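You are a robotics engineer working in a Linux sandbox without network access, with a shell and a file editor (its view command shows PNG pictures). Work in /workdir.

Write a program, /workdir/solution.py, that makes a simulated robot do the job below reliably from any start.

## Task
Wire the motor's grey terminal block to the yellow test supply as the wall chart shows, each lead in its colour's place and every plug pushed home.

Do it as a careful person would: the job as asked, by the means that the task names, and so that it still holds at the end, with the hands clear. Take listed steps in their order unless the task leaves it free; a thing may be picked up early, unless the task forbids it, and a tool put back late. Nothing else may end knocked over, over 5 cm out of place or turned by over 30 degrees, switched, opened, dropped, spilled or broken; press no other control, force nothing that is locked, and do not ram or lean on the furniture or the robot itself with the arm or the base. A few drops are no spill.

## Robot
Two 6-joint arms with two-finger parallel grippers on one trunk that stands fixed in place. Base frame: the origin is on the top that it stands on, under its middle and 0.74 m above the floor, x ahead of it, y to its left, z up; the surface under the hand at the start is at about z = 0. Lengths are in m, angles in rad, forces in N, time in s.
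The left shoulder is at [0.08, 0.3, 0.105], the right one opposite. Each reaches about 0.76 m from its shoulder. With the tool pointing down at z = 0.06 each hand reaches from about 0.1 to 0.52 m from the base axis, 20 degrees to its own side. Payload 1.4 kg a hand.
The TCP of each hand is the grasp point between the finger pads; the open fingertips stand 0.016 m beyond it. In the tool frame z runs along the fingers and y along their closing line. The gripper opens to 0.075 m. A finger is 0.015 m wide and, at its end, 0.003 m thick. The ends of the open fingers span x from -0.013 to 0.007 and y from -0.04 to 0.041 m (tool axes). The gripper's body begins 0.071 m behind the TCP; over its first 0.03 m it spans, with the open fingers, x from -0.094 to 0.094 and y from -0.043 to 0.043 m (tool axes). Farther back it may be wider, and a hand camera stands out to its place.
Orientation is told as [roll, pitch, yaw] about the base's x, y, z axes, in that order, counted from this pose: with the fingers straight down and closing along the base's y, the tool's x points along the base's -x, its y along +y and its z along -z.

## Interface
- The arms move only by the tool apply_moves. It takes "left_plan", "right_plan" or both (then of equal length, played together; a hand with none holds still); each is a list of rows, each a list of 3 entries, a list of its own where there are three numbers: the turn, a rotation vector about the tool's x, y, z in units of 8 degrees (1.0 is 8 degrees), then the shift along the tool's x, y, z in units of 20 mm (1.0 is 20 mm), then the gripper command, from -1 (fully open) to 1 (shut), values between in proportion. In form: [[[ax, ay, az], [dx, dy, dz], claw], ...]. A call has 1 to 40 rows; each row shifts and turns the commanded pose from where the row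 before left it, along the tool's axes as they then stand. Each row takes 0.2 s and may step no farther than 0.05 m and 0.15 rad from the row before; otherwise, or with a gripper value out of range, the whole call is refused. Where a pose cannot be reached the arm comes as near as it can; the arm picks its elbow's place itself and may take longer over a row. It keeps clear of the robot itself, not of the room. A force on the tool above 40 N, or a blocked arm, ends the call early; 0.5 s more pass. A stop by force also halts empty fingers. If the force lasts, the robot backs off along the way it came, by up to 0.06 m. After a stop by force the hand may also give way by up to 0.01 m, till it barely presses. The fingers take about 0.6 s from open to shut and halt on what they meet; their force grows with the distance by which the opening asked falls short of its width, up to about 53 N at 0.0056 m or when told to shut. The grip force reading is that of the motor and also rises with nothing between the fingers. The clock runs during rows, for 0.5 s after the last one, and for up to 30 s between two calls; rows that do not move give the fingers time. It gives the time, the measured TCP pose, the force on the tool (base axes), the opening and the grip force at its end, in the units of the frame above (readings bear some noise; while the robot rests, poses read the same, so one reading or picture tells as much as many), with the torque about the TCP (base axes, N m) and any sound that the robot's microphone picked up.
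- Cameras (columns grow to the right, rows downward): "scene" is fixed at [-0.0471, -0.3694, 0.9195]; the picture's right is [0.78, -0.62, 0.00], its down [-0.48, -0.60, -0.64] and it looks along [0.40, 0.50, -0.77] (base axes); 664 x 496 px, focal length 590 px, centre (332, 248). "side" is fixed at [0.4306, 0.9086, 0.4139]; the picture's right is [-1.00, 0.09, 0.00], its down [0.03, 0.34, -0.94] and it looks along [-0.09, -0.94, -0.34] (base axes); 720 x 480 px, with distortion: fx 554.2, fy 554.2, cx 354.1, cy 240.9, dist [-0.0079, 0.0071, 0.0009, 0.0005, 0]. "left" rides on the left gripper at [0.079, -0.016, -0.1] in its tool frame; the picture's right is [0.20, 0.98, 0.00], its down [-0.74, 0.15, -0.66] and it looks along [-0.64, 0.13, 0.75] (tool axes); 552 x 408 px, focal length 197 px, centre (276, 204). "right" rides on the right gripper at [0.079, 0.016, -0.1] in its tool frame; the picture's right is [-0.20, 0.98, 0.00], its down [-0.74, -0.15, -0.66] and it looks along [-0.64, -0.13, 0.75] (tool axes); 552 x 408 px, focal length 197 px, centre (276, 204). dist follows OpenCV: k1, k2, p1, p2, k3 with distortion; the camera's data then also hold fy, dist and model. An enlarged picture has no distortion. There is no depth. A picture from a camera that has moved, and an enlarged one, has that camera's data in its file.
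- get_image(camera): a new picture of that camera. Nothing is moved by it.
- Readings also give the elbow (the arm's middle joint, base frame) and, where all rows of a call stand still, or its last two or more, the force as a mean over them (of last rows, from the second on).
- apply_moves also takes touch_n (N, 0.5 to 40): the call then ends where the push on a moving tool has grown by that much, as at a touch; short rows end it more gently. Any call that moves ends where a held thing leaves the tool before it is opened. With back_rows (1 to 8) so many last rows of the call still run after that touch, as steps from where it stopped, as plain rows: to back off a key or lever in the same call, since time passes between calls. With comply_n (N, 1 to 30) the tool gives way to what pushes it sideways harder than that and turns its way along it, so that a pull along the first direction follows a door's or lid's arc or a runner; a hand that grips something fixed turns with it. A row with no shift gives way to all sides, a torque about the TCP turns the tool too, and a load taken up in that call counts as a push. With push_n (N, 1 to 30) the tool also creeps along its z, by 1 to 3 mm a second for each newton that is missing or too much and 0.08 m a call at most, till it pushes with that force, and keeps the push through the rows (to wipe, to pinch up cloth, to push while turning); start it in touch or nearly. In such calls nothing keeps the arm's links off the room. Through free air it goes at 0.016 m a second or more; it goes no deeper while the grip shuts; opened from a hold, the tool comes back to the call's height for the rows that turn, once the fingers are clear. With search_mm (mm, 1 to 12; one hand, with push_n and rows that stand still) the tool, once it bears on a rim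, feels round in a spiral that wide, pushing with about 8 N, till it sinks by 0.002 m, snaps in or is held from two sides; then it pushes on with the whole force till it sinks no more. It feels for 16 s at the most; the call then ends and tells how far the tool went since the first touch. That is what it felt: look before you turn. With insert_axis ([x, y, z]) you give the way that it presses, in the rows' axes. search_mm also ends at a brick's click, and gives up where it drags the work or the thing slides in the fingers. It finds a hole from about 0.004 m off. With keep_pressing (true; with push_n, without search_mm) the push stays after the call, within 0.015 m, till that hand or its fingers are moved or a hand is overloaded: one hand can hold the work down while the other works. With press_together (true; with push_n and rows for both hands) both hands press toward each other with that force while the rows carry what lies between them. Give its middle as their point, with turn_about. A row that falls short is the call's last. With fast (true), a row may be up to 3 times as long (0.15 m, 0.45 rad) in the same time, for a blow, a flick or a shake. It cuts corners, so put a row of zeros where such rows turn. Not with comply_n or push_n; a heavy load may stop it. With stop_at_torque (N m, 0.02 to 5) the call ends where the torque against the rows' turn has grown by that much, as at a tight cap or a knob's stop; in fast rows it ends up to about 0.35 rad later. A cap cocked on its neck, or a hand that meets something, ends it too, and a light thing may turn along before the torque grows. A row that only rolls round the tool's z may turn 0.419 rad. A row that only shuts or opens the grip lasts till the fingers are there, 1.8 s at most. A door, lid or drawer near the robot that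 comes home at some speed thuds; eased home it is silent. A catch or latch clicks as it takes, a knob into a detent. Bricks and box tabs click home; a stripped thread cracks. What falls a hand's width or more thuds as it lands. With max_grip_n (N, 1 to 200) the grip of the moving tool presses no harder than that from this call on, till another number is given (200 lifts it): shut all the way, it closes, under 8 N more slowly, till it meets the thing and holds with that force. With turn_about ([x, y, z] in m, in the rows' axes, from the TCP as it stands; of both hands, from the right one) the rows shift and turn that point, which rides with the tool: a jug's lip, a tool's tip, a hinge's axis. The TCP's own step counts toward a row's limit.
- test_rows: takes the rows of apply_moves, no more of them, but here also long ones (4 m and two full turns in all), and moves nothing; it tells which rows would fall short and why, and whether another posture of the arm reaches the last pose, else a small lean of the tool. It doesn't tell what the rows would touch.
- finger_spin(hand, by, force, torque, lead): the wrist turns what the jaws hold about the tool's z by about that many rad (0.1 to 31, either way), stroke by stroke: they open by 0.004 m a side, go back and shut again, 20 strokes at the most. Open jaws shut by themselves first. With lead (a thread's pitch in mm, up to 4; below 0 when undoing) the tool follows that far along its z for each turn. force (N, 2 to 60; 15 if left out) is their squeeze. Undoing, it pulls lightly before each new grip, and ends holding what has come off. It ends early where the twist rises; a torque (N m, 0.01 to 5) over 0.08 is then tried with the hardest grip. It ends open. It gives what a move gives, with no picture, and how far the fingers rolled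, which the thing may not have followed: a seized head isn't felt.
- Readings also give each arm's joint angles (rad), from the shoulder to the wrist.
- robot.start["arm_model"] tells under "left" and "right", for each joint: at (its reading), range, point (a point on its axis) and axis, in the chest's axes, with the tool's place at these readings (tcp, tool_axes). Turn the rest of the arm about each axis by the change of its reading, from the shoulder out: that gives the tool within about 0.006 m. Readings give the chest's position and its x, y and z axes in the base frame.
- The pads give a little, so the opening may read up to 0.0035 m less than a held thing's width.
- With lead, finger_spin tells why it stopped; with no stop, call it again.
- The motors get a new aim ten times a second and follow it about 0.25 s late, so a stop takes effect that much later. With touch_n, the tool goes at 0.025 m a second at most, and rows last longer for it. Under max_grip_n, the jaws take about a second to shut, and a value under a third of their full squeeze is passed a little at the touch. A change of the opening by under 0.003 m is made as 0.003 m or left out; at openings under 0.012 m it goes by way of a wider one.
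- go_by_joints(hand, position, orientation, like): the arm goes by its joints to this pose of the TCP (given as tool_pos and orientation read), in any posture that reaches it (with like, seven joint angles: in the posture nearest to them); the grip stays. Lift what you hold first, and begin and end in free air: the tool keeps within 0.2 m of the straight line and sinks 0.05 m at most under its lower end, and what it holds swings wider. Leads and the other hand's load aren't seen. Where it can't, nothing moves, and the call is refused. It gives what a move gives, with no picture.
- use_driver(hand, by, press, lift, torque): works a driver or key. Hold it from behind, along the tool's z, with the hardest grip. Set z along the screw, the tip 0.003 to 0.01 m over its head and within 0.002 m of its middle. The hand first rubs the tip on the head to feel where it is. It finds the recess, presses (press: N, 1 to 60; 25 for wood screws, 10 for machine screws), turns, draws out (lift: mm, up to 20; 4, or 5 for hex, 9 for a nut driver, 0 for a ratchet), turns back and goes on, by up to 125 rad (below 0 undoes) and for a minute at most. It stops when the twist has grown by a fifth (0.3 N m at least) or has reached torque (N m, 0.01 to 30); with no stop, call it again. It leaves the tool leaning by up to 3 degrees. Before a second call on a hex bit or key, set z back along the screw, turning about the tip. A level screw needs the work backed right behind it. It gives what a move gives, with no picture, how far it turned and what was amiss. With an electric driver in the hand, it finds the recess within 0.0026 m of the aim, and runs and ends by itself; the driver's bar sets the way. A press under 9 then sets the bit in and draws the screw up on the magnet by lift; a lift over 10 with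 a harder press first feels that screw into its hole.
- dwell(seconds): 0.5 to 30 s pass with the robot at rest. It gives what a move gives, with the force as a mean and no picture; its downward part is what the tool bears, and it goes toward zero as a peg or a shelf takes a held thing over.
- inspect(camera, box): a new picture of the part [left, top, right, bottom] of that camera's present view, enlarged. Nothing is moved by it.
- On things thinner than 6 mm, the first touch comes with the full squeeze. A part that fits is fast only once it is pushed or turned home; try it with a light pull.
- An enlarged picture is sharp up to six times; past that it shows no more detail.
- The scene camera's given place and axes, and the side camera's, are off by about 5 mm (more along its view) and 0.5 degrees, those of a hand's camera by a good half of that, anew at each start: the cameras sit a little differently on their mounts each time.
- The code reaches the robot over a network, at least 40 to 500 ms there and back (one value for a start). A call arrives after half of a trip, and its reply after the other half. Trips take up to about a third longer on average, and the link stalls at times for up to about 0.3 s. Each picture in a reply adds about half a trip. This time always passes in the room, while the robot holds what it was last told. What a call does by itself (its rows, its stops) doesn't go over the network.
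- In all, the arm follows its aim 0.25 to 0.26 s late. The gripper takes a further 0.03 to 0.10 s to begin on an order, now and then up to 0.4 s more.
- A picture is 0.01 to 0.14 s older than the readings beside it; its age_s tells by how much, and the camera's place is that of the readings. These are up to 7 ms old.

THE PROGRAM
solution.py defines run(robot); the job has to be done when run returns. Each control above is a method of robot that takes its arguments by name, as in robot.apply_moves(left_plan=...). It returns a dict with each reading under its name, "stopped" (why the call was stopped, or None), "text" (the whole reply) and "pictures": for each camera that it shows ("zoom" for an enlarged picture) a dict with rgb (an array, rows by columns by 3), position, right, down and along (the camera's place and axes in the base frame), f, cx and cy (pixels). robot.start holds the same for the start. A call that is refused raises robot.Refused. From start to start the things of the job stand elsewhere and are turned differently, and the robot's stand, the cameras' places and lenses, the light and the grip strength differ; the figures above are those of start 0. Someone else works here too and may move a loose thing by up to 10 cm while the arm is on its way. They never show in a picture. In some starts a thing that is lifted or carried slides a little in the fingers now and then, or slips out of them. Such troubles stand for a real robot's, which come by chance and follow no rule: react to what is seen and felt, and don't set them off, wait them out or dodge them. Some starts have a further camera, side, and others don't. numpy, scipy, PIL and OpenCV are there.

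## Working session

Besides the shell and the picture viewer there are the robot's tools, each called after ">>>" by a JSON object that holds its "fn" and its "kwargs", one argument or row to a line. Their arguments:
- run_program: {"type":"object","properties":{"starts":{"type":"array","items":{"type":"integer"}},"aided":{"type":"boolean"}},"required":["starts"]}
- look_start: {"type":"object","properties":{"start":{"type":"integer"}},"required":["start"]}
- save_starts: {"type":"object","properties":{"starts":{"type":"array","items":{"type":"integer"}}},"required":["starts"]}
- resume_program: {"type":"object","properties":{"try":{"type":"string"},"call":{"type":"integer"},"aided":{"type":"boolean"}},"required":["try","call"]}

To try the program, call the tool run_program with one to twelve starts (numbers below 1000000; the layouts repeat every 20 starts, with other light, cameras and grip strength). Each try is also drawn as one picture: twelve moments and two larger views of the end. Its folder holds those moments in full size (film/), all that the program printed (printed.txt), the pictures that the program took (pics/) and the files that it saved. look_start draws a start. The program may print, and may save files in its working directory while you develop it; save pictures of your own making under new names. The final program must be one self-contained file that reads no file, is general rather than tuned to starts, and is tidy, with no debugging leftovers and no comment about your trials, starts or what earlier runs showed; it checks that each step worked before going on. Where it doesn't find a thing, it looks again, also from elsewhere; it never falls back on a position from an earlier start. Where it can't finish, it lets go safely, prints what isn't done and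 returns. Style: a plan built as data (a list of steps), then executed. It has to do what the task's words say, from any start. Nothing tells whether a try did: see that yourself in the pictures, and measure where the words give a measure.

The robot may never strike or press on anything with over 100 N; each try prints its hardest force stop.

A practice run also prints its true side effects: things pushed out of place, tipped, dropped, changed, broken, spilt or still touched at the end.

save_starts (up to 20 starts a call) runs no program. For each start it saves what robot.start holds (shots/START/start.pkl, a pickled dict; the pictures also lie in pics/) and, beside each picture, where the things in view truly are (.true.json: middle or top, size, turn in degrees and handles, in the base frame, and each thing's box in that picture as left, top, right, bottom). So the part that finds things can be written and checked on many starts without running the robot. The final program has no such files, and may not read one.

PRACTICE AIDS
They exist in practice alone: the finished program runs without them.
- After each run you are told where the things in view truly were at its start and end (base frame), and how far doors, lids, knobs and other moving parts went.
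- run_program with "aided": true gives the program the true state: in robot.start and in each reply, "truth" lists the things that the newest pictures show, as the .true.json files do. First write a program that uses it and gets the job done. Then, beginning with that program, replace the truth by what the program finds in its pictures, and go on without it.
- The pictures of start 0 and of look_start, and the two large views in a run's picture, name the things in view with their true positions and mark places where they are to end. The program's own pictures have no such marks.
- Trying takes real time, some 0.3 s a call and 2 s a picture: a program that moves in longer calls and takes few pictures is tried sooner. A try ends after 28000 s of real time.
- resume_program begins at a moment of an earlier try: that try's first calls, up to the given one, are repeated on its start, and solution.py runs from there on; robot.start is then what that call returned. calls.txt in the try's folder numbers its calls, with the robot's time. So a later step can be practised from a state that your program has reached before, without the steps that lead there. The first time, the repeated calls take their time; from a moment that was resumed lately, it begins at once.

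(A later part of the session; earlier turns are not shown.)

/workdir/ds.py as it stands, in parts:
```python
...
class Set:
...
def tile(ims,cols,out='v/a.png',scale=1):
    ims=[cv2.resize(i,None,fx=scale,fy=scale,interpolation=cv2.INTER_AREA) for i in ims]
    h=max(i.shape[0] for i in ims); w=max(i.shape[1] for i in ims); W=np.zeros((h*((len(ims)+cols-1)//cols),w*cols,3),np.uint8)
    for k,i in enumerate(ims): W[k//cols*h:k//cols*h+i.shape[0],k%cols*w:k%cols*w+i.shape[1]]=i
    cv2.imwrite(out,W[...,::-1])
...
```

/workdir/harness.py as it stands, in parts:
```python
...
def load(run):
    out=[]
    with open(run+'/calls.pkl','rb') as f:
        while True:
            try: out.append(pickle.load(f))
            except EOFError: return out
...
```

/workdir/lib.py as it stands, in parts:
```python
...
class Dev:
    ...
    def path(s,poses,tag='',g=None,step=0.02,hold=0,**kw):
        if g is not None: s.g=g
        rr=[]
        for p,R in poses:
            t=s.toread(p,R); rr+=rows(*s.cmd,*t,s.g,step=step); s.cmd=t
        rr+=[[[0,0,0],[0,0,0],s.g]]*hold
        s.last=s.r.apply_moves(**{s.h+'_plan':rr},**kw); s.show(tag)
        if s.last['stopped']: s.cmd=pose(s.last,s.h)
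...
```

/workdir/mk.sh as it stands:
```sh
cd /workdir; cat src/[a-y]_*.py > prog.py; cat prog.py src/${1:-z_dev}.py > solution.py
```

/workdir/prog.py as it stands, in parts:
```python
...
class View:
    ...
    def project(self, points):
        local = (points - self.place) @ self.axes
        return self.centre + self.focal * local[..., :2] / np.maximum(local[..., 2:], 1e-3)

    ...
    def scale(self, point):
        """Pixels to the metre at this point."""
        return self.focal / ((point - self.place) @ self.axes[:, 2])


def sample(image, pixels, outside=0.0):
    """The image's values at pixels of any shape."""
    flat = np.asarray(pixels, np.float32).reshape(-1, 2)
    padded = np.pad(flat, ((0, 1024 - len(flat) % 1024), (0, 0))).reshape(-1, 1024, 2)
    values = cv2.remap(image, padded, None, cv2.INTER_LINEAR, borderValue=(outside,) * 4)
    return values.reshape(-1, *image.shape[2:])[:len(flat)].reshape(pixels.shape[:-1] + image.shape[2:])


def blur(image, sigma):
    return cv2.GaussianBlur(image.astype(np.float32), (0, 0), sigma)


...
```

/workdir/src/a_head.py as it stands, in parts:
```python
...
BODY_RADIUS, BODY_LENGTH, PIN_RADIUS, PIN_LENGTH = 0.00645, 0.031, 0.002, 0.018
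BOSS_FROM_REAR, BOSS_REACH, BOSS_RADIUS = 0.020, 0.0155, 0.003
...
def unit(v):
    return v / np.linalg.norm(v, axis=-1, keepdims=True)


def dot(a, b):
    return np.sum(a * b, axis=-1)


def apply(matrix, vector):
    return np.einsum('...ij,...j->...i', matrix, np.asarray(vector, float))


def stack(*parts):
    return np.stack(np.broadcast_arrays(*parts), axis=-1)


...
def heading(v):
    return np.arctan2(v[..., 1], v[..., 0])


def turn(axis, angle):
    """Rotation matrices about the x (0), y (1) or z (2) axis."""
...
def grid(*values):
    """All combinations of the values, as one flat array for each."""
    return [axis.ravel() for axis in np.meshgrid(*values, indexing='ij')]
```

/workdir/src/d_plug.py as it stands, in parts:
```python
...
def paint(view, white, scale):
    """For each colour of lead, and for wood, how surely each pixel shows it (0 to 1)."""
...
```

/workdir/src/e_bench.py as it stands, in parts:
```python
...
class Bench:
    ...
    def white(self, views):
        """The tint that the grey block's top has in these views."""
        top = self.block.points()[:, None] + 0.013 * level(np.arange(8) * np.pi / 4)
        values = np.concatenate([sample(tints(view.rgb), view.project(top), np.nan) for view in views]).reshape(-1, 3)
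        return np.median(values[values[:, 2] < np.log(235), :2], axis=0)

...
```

View /workdir/v/a.png

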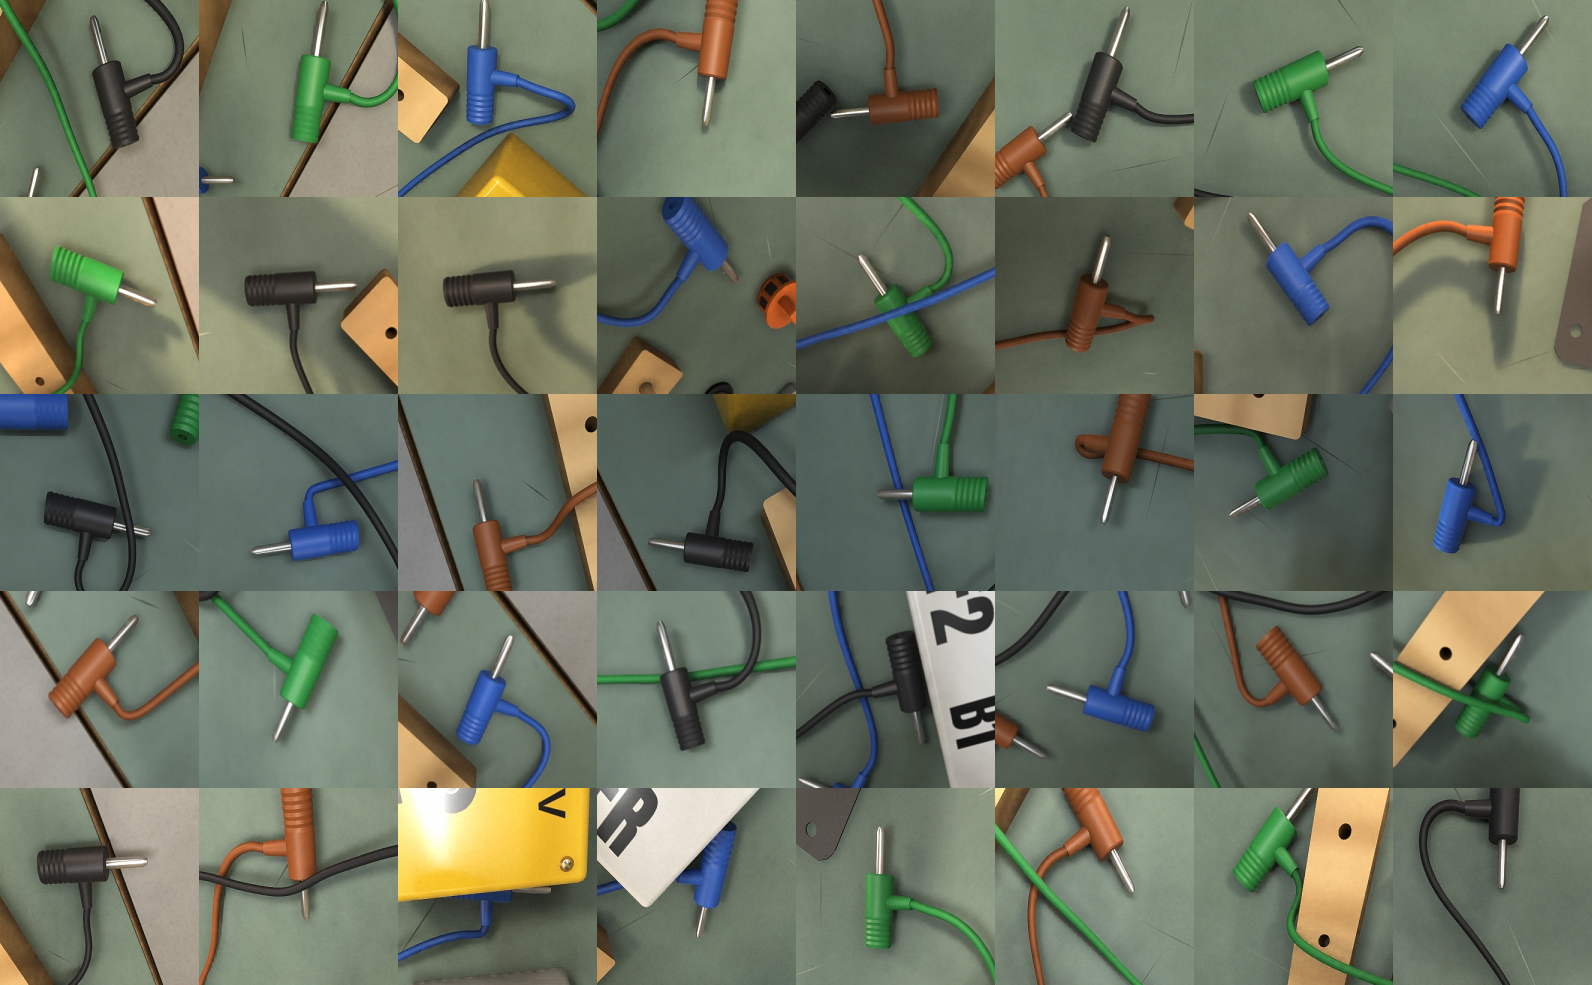

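```bash
cd /workdir; python3 - <<'E'
import pickle,numpy as np,cv2
from ds import tile
ims=[]
for r in ('009','011','012'):
    L=pickle.load(open(f'runs/{r}_start1/log.pkl','rb'))
    for k,e in enumerate(L):
        tag,rep=e[0],e[1]
        p=(rep.get('pictures') or {}).get('zoom') if isinstance(rep,dict) else None
        if p is not None and p['f']>1100 and p['position'][2]<0.5:
            print(r,k,tag,end='; '); 
            if (r=='009' and tag in('lifted','off','hover')) or (r=='012' and len(ims)<12): ims.append(p['rgb'])
tile(ims,4,scale=0.8)
E
```

```text
Traceback (most recent call last):
  File "<stdin>", line 12, in <module>
  File "/workdir/ds.py", line 24, in tile
    h=max(i.shape[0] for i in ims); w=max(i.shape[1] for i in ims); W=np.zeros((h*((len(ims)+cols-1)//cols),w*cols,3),np.uint8)
ValueError: max() iterable argument is empty
```

View /workdir/v/a.png

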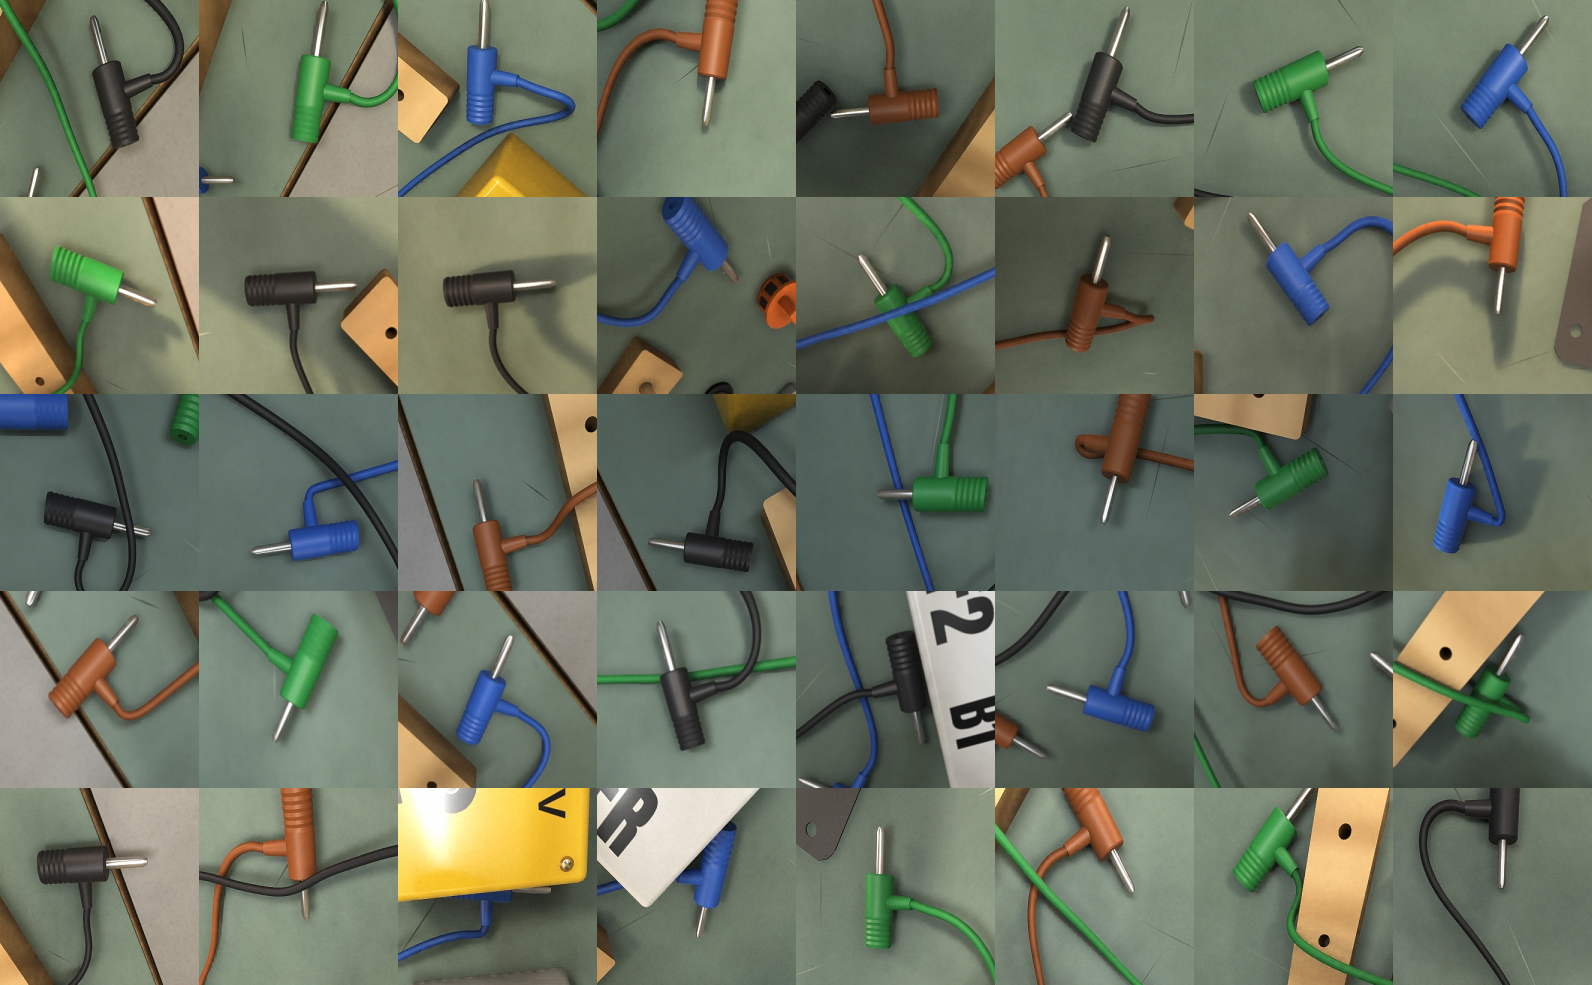

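```bash
cd /workdir; python3 - <<'E'
import pickle,numpy as np,cv2,glob,json,os
from ds import tile
ims=[]
for r in ('009','012'):
    fs=sorted(glob.glob(f'runs/{r}_start1/pics/*_zoom.png'))
    k=0
    for f in fs:
        j=json.load(open(f[:-3]+'json'))
        pos=j.get('position') or j.get('camera',{}).get('position')
        if k==0 and r=='009': print(j)
        k+=1
        if pos[2]<0.5 and j.get('f',0)>1100: ims.append((r,os.path.basename(f),cv2.imread(f)[...,::-1]))
print([(r,f) for r,f,_ in ims])
sel=[i for r,f,i in ims if r=='009']; sel=[sel[k] for k in (0,2,4,6,7,8,9,11,13,15,16,17)]+[i for r,f,i in ims if r=='012'][0:16:4]
tile(sel,4,scale=0.8)
E
```

```text
{'position': [0.075, 0.1942, 0.181], 'right': [-0.2441, 0.9697, -0.0139], 'down': [0.7371, 0.1948, 0.6472], 'along': [0.6302, 0.1477, -0.7623], 'f': 591.3, 'cx': 276.0, 'cy': 402.0, 'age_s': 0.027}
[('009', '011_zoom.png'), ('009', '017_zoom.png'), ('009', '019_zoom.png'), ('009', '021_zoom.png'), ('009', '023_zoom.png'), ('009', '026_zoom.png'), ('009', '030_zoom.png'), ('009', '034_zoom.png'), ('009', '036_zoom.png'), ('009', '053_zoom.png'), ('009', '059_zoom.png'), ('009', '061_zoom.png'), ('009', '063_zoom.png'), ('009', '065_zoom.png'), ('009', '068_zoom.png'), ('009', '072_zoom.png'), ('009', '076_zoom.png'), ('009', '078_zoom.png'), ('012', '083_zoom.png'), ('012', '085_zoom.png'), ('012', '089_zoom.png'), ('012', '091_zoom.png'), ('012', '093_zoom.png'), ('012', '095_zoom.png'), ('012', '097_zoom.png'), ('012', '100_zoom.png'), ('012', '102_zoom.png'), ('012', '105_zoom.png'), ('012', '107_zoom.png'), ('012', '109_zoom.png'), ('012', '111_zoom.png'), ('012', '114_zoom.png'), ('012', '116_zoom.png'), ('012', '118_zoom.png'), ('012', '121_zoom.png'), ('012', '123_zoom.png'), ('012', '126_zoom.png'),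 ('012', '127_zoom.png'), ('012', '130_zoom.png'), ('012', '133_zoom.png')]
```

View /workdir/v/a.png

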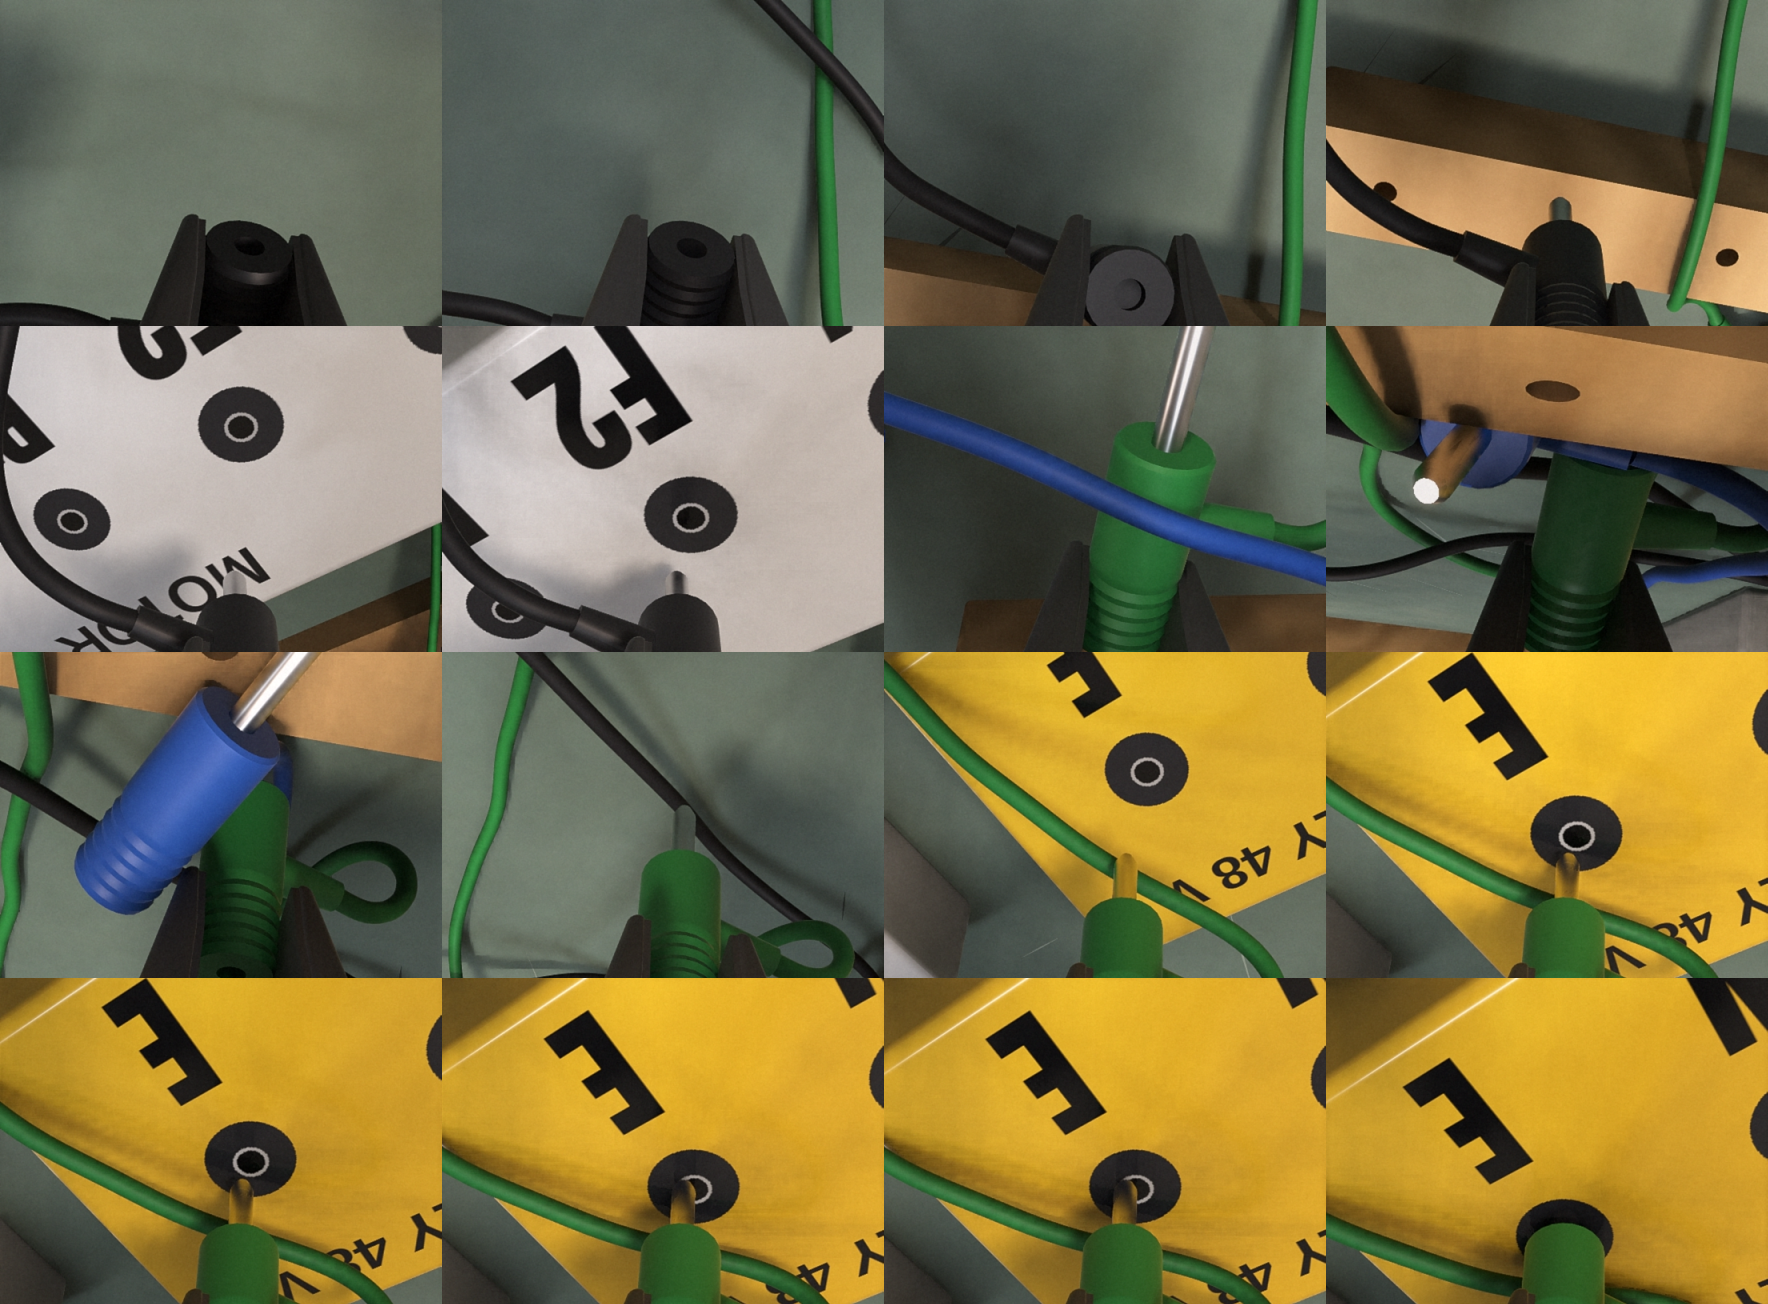

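```bash
cd /workdir; cat >> src/a_head.py <<'E'
def search(score, starts, spread, rounds=9, size=300):
    """The best parameters and their score: the best starts are varied at random, ever less."""
    random, tried = np.random.default_rng(0), np.asarray(starts, float)
    for shrink in np.geomspace(1, 0.04, rounds):
        best = tried[np.argsort(-score(tried))[:10]]
        changes = shrink * np.asarray(spread) * random.normal(size=(size, len(spread)))
        tried = np.vstack([best, best[random.integers(len(best), size=size)] + changes])
    scores = score(tried)
    return tried[np.argmax(scores)], scores.max()


E
cat >> src/d_plug.py <<'E'
class Plug:
    """One pose of a plug, or many: the middle of its body, and the ways to its pin and to its cord."""

    def __init__(self, middle, axis, boss):
        self.middle, self.axis, self.boss = middle, axis, boss

    @classmethod
    def at(cls, x):
        """From a place, a heading, a dip and a roll."""
        axes = turn(2, x[..., 3]) @ turn(1, x[..., 4]) @ turn(0, x[..., 5])
        return cls(x[..., :3], axes[..., 0], axes[..., 1])

    def along(self, distance):
        """The point on the axis so far from the rear."""
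        return self.middle + (distance - BODY_LENGTH / 2) * self.axis

    def tip(self):
        return self.along(BODY_LENGTH + PIN_LENGTH)

    def outlet(self):
        return self.along(BOSS_FROM_REAR) + BOSS_REACH * self.boss

    def carried(self, place, axes):
        """This plug, given in the tool frame, in the base frame."""
        return Plug(place + apply(axes, self.middle), apply(axes, self.axis), apply(axes, self.boss))


def flanks(eye, start, end, radius, count=6):
    """Points on a cylinder's two straight edges as the eye sees them, and the outward ways there."""
    side = unit(np.cross(end - start, start - eye))[..., None, :]
    line = start[..., None, :] + np.linspace(0, 1, count)[:, None] * (end - start)[..., None, :]
    ways = side * np.repeat([1, -1], count)[:, None]
    return np.concatenate([line, line], -2) + radius * ways, ways


def cap(eye, middle, outward, radius, count=5):
    """Points on the outline of a cylinder's end as the eye sees it, and the outward ways there."""
    sight = unit(middle - eye)
    slant = dot(sight, outward)[..., None]
    side = unit(np.cross(outward, sight))
    near, ahead = np.sign(slant) * np.cross(outward, side), unit(outward - slant * sight)
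    across = np.linspace(-0.8, 0.8, count)[:, None]
    bulge = np.sqrt(1 - across ** 2)
    points = middle[..., None, :] + radius * (across * side[..., None, :] + bulge * near[..., None, :])
    return points, unit(across * (np.abs(slant) * side)[..., None, :] + bulge * ahead[..., None, :])


def contrast(view, image, edge, step):
    """The image's values just inside an edge less those just outside."""
    points, ways = edge
    return sample(image, view.project(points - step * ways)) - sample(image, view.project(points + step * ways))


def body_score(view, mask, plug):
    rear, front = plug.along(0), plug.along(BODY_LENGTH)
    edges = (flanks(view.place, plug.along(0.002), plug.along(BODY_LENGTH - 0.002), BODY_RADIUS),
             cap(view.place, rear, -plug.axis, BODY_RADIUS), cap(view.place, front, plug.axis, BODY_RADIUS))
    inside = flanks(view.place, plug.along(0.004), plug.along(BODY_LENGTH - 0.004), 0.4 * BODY_RADIUS, 4)[0]
    steps = np.concatenate([contrast(view, mask, edge, 0.0016) for edge in edges], -1)
    return 0.7 * steps.mean(-1) + 0.3 * sample(mask, view.project(inside)).mean(-1)


def boss_score(view, mask, plug):
    edge = flanks(view.place, plug.outlet() - 0.006 * plug.boss, plug.outlet(), BOSS_RADIUS, 3)
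    sides = contrast(view, mask, edge, 0.0016)
    return np.minimum(sides[..., :3], sides[..., 3:]).mean(-1)


def end_marks(view, plug):
    """How clearly a pin shows before the body, and how clearly ribs show on its rear."""
    image = np.log(blur(view.rgb, 0.0003 * view.scale(plug.middle)) + 15)
    side = unit(np.cross(plug.axis, plug.middle - view.place))
    offsets = np.linspace(-0.005, 0.005, 21)[:, None, None] * side
    pin = plug.along(np.linspace(BODY_LENGTH + 0.004, BODY_LENGTH + 0.015, 12)[:, None])
    across = np.median(sample(image, view.project(pin + offsets)), axis=1)
    shine = np.minimum(*(np.linalg.norm(across[5:-5] - ground, axis=1) for ground in across[[0, -1]])).max()
    ribs = plug.along(np.linspace(0.002, 0.013, 45)[:, None]) + BODY_RADIUS * np.cross(side, plug.axis)
    along = sample(image, view.project(ribs + 0.4 * offsets)).mean((0, 2))
    return shine, np.median(np.abs(along[5:-5] - (along[:-10] + along[10:]) / 2))


def fit_plug(views, masks, guess):
    """The plug that the masks show near the guess, how well it fits, and how sure its pin's end is."""
    masks = [blur(mask, 0.0007 * view.scale(guess)) for view, mask in zip(views, masks)]

    def body(x):
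        plug = Plug.at(x)
        low = x[..., 2] - BODY_LENGTH / 2 * np.abs(np.sin(x[..., 4])) - BODY_RADIUS * np.abs(np.cos(x[..., 4]))
        unlikely = 40 * np.maximum(-0.002 - low, 0) + 0.1 * np.minimum(np.abs(plug.axis[..., 2]), 0.4)
        return np.mean([body_score(view, mask, plug) for view, mask in zip(views, masks)], 0) - unlikely

    x, y, z = grid(*[np.arange(-0.03, 0.0301, 0.003)] * 2, np.arange(BODY_RADIUS, 0.066, 0.005))
    places = stack(guess[0] + x, guess[1] + y, z)
    thick = np.min([sample(blur(mask, 0.004 * view.scale(guess)), view.project(places))
                    for view, mask in zip(views, masks)], 0)
    places = places[np.argsort(2 * np.hypot(x, y) - thick)[:40]]
    index, angle, dip = grid(np.arange(len(places)), np.radians(np.arange(0, 180, 20)), np.radians([0, -35, 35, 75]))
    best, quality = search(body, np.c_[places[index], angle, dip, 0 * dip], [0.003, 0.003, 0.003, 0.2, 0.15, 0])
    choices = []
    for x in (best, best * [1, 1, 1, 1, -1, 1] + [0, 0, 0, np.pi, 0, 0]):
        rolled = x + np.outer(np.radians(np.arange(0, 360, 10)), np.eye(6)[5])
        plugs = Plug.at(rolled)
        bosses = np.mean([boss_score(view, mask, plugs) for view, mask in zip(views, masks)], 0)
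        bosses -= plugs.outlet()[:, 2] < -0.002
        plug = Plug.at(rolled[np.argmax(bosses)])
        shine, ribs = np.mean([end_marks(view, plug) for view in views], 0)
        choices.append((np.array([bosses.max(), shine, ribs]), plug))
    return choices, quality


E
cat > t7.py <<'E'
from ds import *
import time,sys
def draw(v,p,im=None):
    im=v.rgb.copy() if im is None else im
    for e in (flanks(v.place,p.along(0),p.along(BODY_LENGTH),BODY_RADIUS,12),cap(v.place,p.along(0),-p.axis,BODY_RADIUS,9),cap(v.place,p.along(BODY_LENGTH),p.axis,BODY_RADIUS,9),flanks(v.place,p.along(BODY_LENGTH),p.tip(),PIN_RADIUS,8),(p.outlet()[None],),(p.tip()[None],)):
        for u in v.project(e[0]): cv2.circle(im,tuple(int(c*8) for c in u),10,(255,0,255),-1,cv2.LINE_AA,3)
    return im
if __name__=='__main__':
  ims=[]
  for run in runs:
    d=Set(run); white=d.bench.white([d.view(i) for i in d.calib]); row=[]
    for t,ix in d.close:
        vs=[d.view(i) for i in ix]; c=t['name'].split()[0]; g=np.array(t['centre'])
        t0=time.process_time()
        ch,q=fit_plug(vs,[paint(v,white,v.scale(g))[c] for v in vs],g)
        df=ch[0][0]-ch[1][0]; s=df@[1,1,10]; p=ch[0][1] if s>0 else ch[1][1]; df*=np.sign(s)
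        ctr=p.along(0.0245)+0.0045*p.boss
        print(run[-2:],len(row),c.ljust(5),len(vs),'q%.2f'%q,'boss %.2f shine %.2f rib %.3f'%tuple(df),(1e3*(ctr-g)).round(0),'dip %.0f/%d'%(90-np.degrees(np.arcsin(abs(p.axis[2]))),t['tilt']),'yaw %.0f'%((np.degrees(heading(p.boss))-t['yaw']+180)%360-180),'%.1fs'%(time.process_time()-t0))
        row.append(draw(vs[-1],p)[40:-40,110:-110])
    ims+=row+[np.zeros_like(row[0])]*(8-len(row))
  tile(ims,8,scale=0.5)
E
bash mk.sh z_data; python3 t7.py
```

```text
20 0 black 2 q0.81 boss 0.71 shine 1.03 rib 0.136 [-12.   4.   8.] dip 90/90 yaw 1 0.1s
20 1 green 2 q0.91 boss 0.96 shine -0.12 rib 0.048 [-13.   7.   6.] dip 89/90 yaw 1 0.1s
20 2 blue  2 q0.92 boss 0.94 shine 0.71 rib 0.172 [-13.   8.   4.] dip 90/90 yaw 0 0.1s
20 3 brown 2 q0.94 boss 0.98 shine 0.95 rib 0.125 [-10.   8.   7.] dip 89/90 yaw 1 0.1s
20 4 brown 2 q0.93 boss 0.95 shine 1.62 rib 0.186 [-5.  8.  4.] dip 90/90 yaw 1 0.1s
20 5 black 2 q0.82 boss 0.66 shine 1.19 rib 0.117 [-7.  7.  4.] dip 89/90 yaw -0 0.1s
20 6 green 2 q0.93 boss 0.89 shine 1.12 rib 0.170 [-7.  7.  4.] dip 90/90 yaw 2 0.1s
20 7 blue  2 q0.92 boss 0.94 shine 1.11 rib 0.076 [-9.  6.  7.] dip 90/90 yaw 1 0.1s
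21 0 green 2 q0.93 boss 0.91 shine 0.62 rib 0.133 [2. 0. 2.] dip 90/90 yaw -0 0.1s
21 1 black 2 q0.81 boss 0.38 shine 1.34 rib 0.058 [1. 1. 2.] dip 90/90 yaw 0 0.1s
21 2 black 2 q0.88 boss 0.86 shine 1.00 rib 0.181 [2. 1. 4.] dip 90/90 yaw 1 0.1s
21 3 blue  2 q0.90 boss 0.82 shine 0.14 rib 0.137 [ 3. -1. -2.] dip 90/90 yaw -1 0.1s
21 4 green 2 q0.82 boss 0.31 shine 1.19 rib 0.036 [1. 1. 2.] dip 90/90 yaw -1 0.1s
21 5 brown 2 q0.87 boss 0.81 shine 1.41 rib 0.090 [2. 1. 5.] dip 90/83 yaw 2 0.1s
21 6 blue  2 q0.92 boss 0.94 shine 1.33 rib 0.054 [ 1. -0.  2.] dip 90/90 yaw -0 0.1s
21 7 brown 2 q0.93 boss 0.97 shine 1.39 rib 0.212 [1. 1. 6.] dip 90/90 yaw 1 0.1s
22 0 black 2 q0.80 boss 0.79 shine 1.20 rib 0.034 [-14.   3.   3.] dip 90/90 yaw 0 0.1s
22 1 blue  2 q0.91 boss 0.94 shine 1.13 rib 0.072 [-14.   3.   4.] dip 90/90 yaw 0 0.1s
22 2 brown 2 q0.89 boss 0.96 shine -0.34 rib 0.088 [-15.   5.  -2.] dip 90/90 yaw 0 0.1s
22 3 black 2 q0.80 boss 0.83 shine 1.07 rib 0.089 [-16.   6.  -2.] dip 90/90 yaw 1 0.1s
22 4 green 2 q0.92 boss 0.90 shine 1.23 rib 0.090 [-15.   3.   5.] dip 90/90 yaw 2 0.1s
22 5 brown 2 q0.89 boss 0.66 shine 1.55 rib 0.052 [-14.   4.   2.] dip 86/101 yaw 2 0.1s
22 6 green 2 q0.90 boss 0.94 shine 1.17 rib 0.081 [-13.   4.   2.] dip 90/90 yaw 1 0.1s
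22 7 blue  2 q0.92 boss 0.92 shine 0.96 rib 0.094 [-12.   4.   4.] dip 90/90 yaw 0 0.1s
23 0 brown 2 q0.90 boss 0.87 shine 1.00 rib 0.083 [ 2. -6.  4.] dip 90/90 yaw 1 0.1s
23 1 green 2 q0.93 boss 0.97 shine 1.04 rib 0.031 [ 1. -4.  6.] dip 89/90 yaw 1 0.1s
23 2 blue  2 q0.91 boss 0.92 shine 0.76 rib 0.087 [-0. -4. -1.] dip 90/90 yaw 0 0.1s
23 3 black 2 q0.80 boss 0.61 shine 0.91 rib 0.107 [-0. -5.  4.] dip 90/97 yaw 3 0.1s
23 4 black 2 q0.77 boss 0.64 shine 0.84 rib 0.137 [ 1. -3.  4.] dip 90/90 yaw 1 0.1s
23 5 blue  2 q0.92 boss 0.88 shine 1.14 rib 0.147 [ 1. -4.  1.] dip 90/90 yaw -0 0.1s
23 6 brown 2 q0.94 boss 0.94 shine 0.53 rib 0.153 [ 0. -2.  1.] dip 90/90 yaw 0 0.1s
23 7 green 2 q0.84 boss 0.61 shine 1.25 rib -0.021 [ 0. -2.  4.] dip 90/96 yaw -0 0.1s
24 0 black 2 q0.79 boss 0.48 shine 0.60 rib 0.077 [-2. -4.  3.] dip 90/90 yaw 0 0.1s
24 1 brown 2 q0.93 boss 0.97 shine 0.71 rib 0.212 [-4. -2.  2.] dip 90/90 yaw -1 0.1s
24 2 blue  2 q0.52 boss -0.05 shine 0.22 rib -0.001 [-9. -8. 17.] dip 18/90 yaw -26 0.1s
24 3 blue  2 q0.83 boss 0.86 shine 1.05 rib 0.062 [-5. -5.  3.] dip 90/90 yaw -0 0.1s
24 4 green 2 q0.93 boss 0.95 shine 1.05 rib 0.151 [-4. -1.  5.] dip 90/90 yaw 0 0.1s
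24 5 brown 2 q0.94 boss 0.97 shine 0.91 rib 0.076 [-5. -2.  2.] dip 90/90 yaw 0 0.1s
24 6 green 2 q0.93 boss 0.96 shine 1.11 rib 0.170 [-5. -5.  1.] dip 90/90 yaw 0 0.1s
24 7 black 2 q0.80 boss 0.65 shine 1.11 rib 0.077 [-5. -2.  6.] dip 76/90 yaw -1 0.1s
25 0 blue  2 q0.90 boss 0.96 shine 1.03 rib 0.066 [-14.   5.   7.] dip 90/90 yaw 0 0.1s
25 1 green 2 q0.91 boss 0.87 shine 0.99 rib 0.049 [-13.   5.   6.] dip 90/90 yaw -0 0.1s
25 2 green 2 q0.78 boss 0.05 shine 0.06 rib 0.000 [-13.  17.  21.] dip 13/90 yaw 2 0.1s
25 3 blue  2 q0.92 boss 0.96 shine 1.02 rib 0.154 [-11.   8.   2.] dip 90/90 yaw 1 0.1s
25 4 black 2 q0.82 boss 0.76 shine 1.20 rib 0.051 [-12.   5.   4.] dip 90/90 yaw 2 0.1s
25 5 black 2 q0.79 boss 0.55 shine 1.45 rib 0.095 [-11.   6.   2.] dip 90/90 yaw 1 0.1s
25 6 brown 2 q0.91 boss 0.92 shine 1.30 rib 0.052 [-9.  5.  2.] dip 90/90 yaw 0 0.1s
25 7 brown 2 q0.92 boss 0.95 shine -0.82 rib 0.026 [-12.   5.   4.] dip 90/90 yaw 1 0.1s
26 0 black 2 q0.88 boss 0.86 shine 0.87 rib 0.116 [-7.  4.  4.] dip 90/90 yaw 1 0.1s
26 1 green 2 q0.90 boss 0.53 shine 0.69 rib 0.091 [-7.  5.  4.] dip 90/90 yaw 1 0.1s
26 2 brown 2 q0.87 boss 0.81 shine 1.05 rib 0.090 [-8.  6.  0.] dip 90/90 yaw 0 0.1s
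26 3 blue  2 q0.93 boss 0.95 shine 0.91 rib 0.041 [-8.  7. -0.] dip 89/90 yaw 1 0.1s
26 4 black 2 q0.81 boss 0.42 shine 0.56 rib 0.023 [-5.  5.  4.] dip 90/82 yaw 0 0.1s
26 5 brown 2 q0.90 boss 0.93 shine 0.89 rib 0.089 [-5.  6.  1.] dip 90/90 yaw 1 0.1s
26 6 blue  2 q0.88 boss 0.94 shine 1.30 rib 0.045 [-6.  6.  2.] dip 90/90 yaw 1 0.1s
26 7 green 2 q0.90 boss 0.93 shine 0.85 rib 0.110 [-5.  4.  3.] dip 90/90 yaw 1 0.1s
27 0 black 2 q0.74 boss 0.51 shine 0.89 rib 0.076 [ 2. -0.  8.] dip 73/90 yaw 3 0.1s
27 1 green 2 q0.72 boss 0.55 shine -0.05 rib 0.034 [2. 2. 6.] dip 90/90 yaw 1 0.1s
27 2 blue  2 q0.87 boss 0.87 shine 1.00 rib 0.134 [ 2.  3. -0.] dip 88/90 yaw 0 0.1s
27 3 brown 2 q0.75 boss 0.33 shine 1.03 rib 0.140 [3. 3. 6.] dip 88/90 yaw -2 0.1s
27 4 brown 2 q0.90 boss 0.75 shine 0.55 rib 0.072 [6. 2. 0.] dip 89/90 yaw -1 0.1s
27 5 green 2 q0.85 boss 0.52 shine 0.47 rib 0.103 [5. 2. 3.] dip 90/90 yaw 1 0.1s
27 6 blue  2 q0.94 boss 0.89 shine 0.58 rib 0.123 [4. 2. 2.] dip 88/90 yaw 1 0.1s
27 7 black 2 q0.83 boss 0.74 shine 0.58 rib 0.126 [5. 1. 3.] dip 90/90 yaw 2 0.1s
28 0 black 2 q0.62 boss 0.01 shine 0.72 rib 0.083 [ 2. -0.  1.] dip 86/90 yaw -2 0.1s
28 1 green 2 q0.90 boss 0.90 shine 0.94 rib 0.070 [ 3. -1.  3.] dip 90/90 yaw 1 0.1s
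28 2 brown 2 q0.94 boss 0.96 shine 0.77 rib 0.061 [ 3. -0.  6.] dip 90/90 yaw 0 0.1s
28 3 blue  2 q0.90 boss 0.96 shine 0.72 rib 0.048 [2. 0. 5.] dip 90/90 yaw 0 0.1s
28 4 green 2 q0.90 boss 0.88 shine 0.72 rib 0.039 [ 3. -1.  2.] dip 90/90 yaw 1 0.1s
28 5 blue  2 q0.93 boss 0.94 shine 1.00 rib 0.095 [ 4. -1.  2.] dip 90/88 yaw -1 0.1s
28 6 brown 2 q0.91 boss 0.97 shine 0.85 rib 0.099 [2. 0. 3.] dip 90/90 yaw 0 0.1s
28 7 black 2 q0.87 boss 0.91 shine 0.95 rib 0.013 [ 4. -0.  3.] dip 90/90 yaw 1 0.1s
29 0 green 2 q0.90 boss 0.94 shine 0.85 rib 0.103 [-22.   2.   6.] dip 90/90 yaw -0 0.1s
29 1 black 2 q0.82 boss 0.33 shine 0.82 rib 0.136 [-21.   2.   5.] dip 90/90 yaw 2 0.1s
29 2 brown 2 q0.79 boss 0.86 shine 0.77 rib 0.113 [-23.   1.   5.] dip 88/90 yaw 1 0.1s
29 3 blue  2 q0.74 boss 0.19 shine 0.21 rib 0.118 [-24.   3.   5.] dip 41/90 yaw 2 0.1s
29 4 green 2 q0.91 boss 0.94 shine 0.76 rib 0.044 [-25.   2.   5.] dip 89/88 yaw -0 0.1s
29 5 black 2 q0.79 boss 0.49 shine 1.02 rib 0.134 [-23.   2.   1.] dip 90/90 yaw 1 0.1s
29 6 blue  2 q0.87 boss 0.72 shine 1.05 rib 0.159 [-22.   2.   4.] dip 90/90 yaw 0 0.1s
29 7 brown 2 q0.94 boss 0.90 shine 1.14 rib 0.212 [-24.   2.   5.] dip 90/90 yaw 1 0.1s
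```

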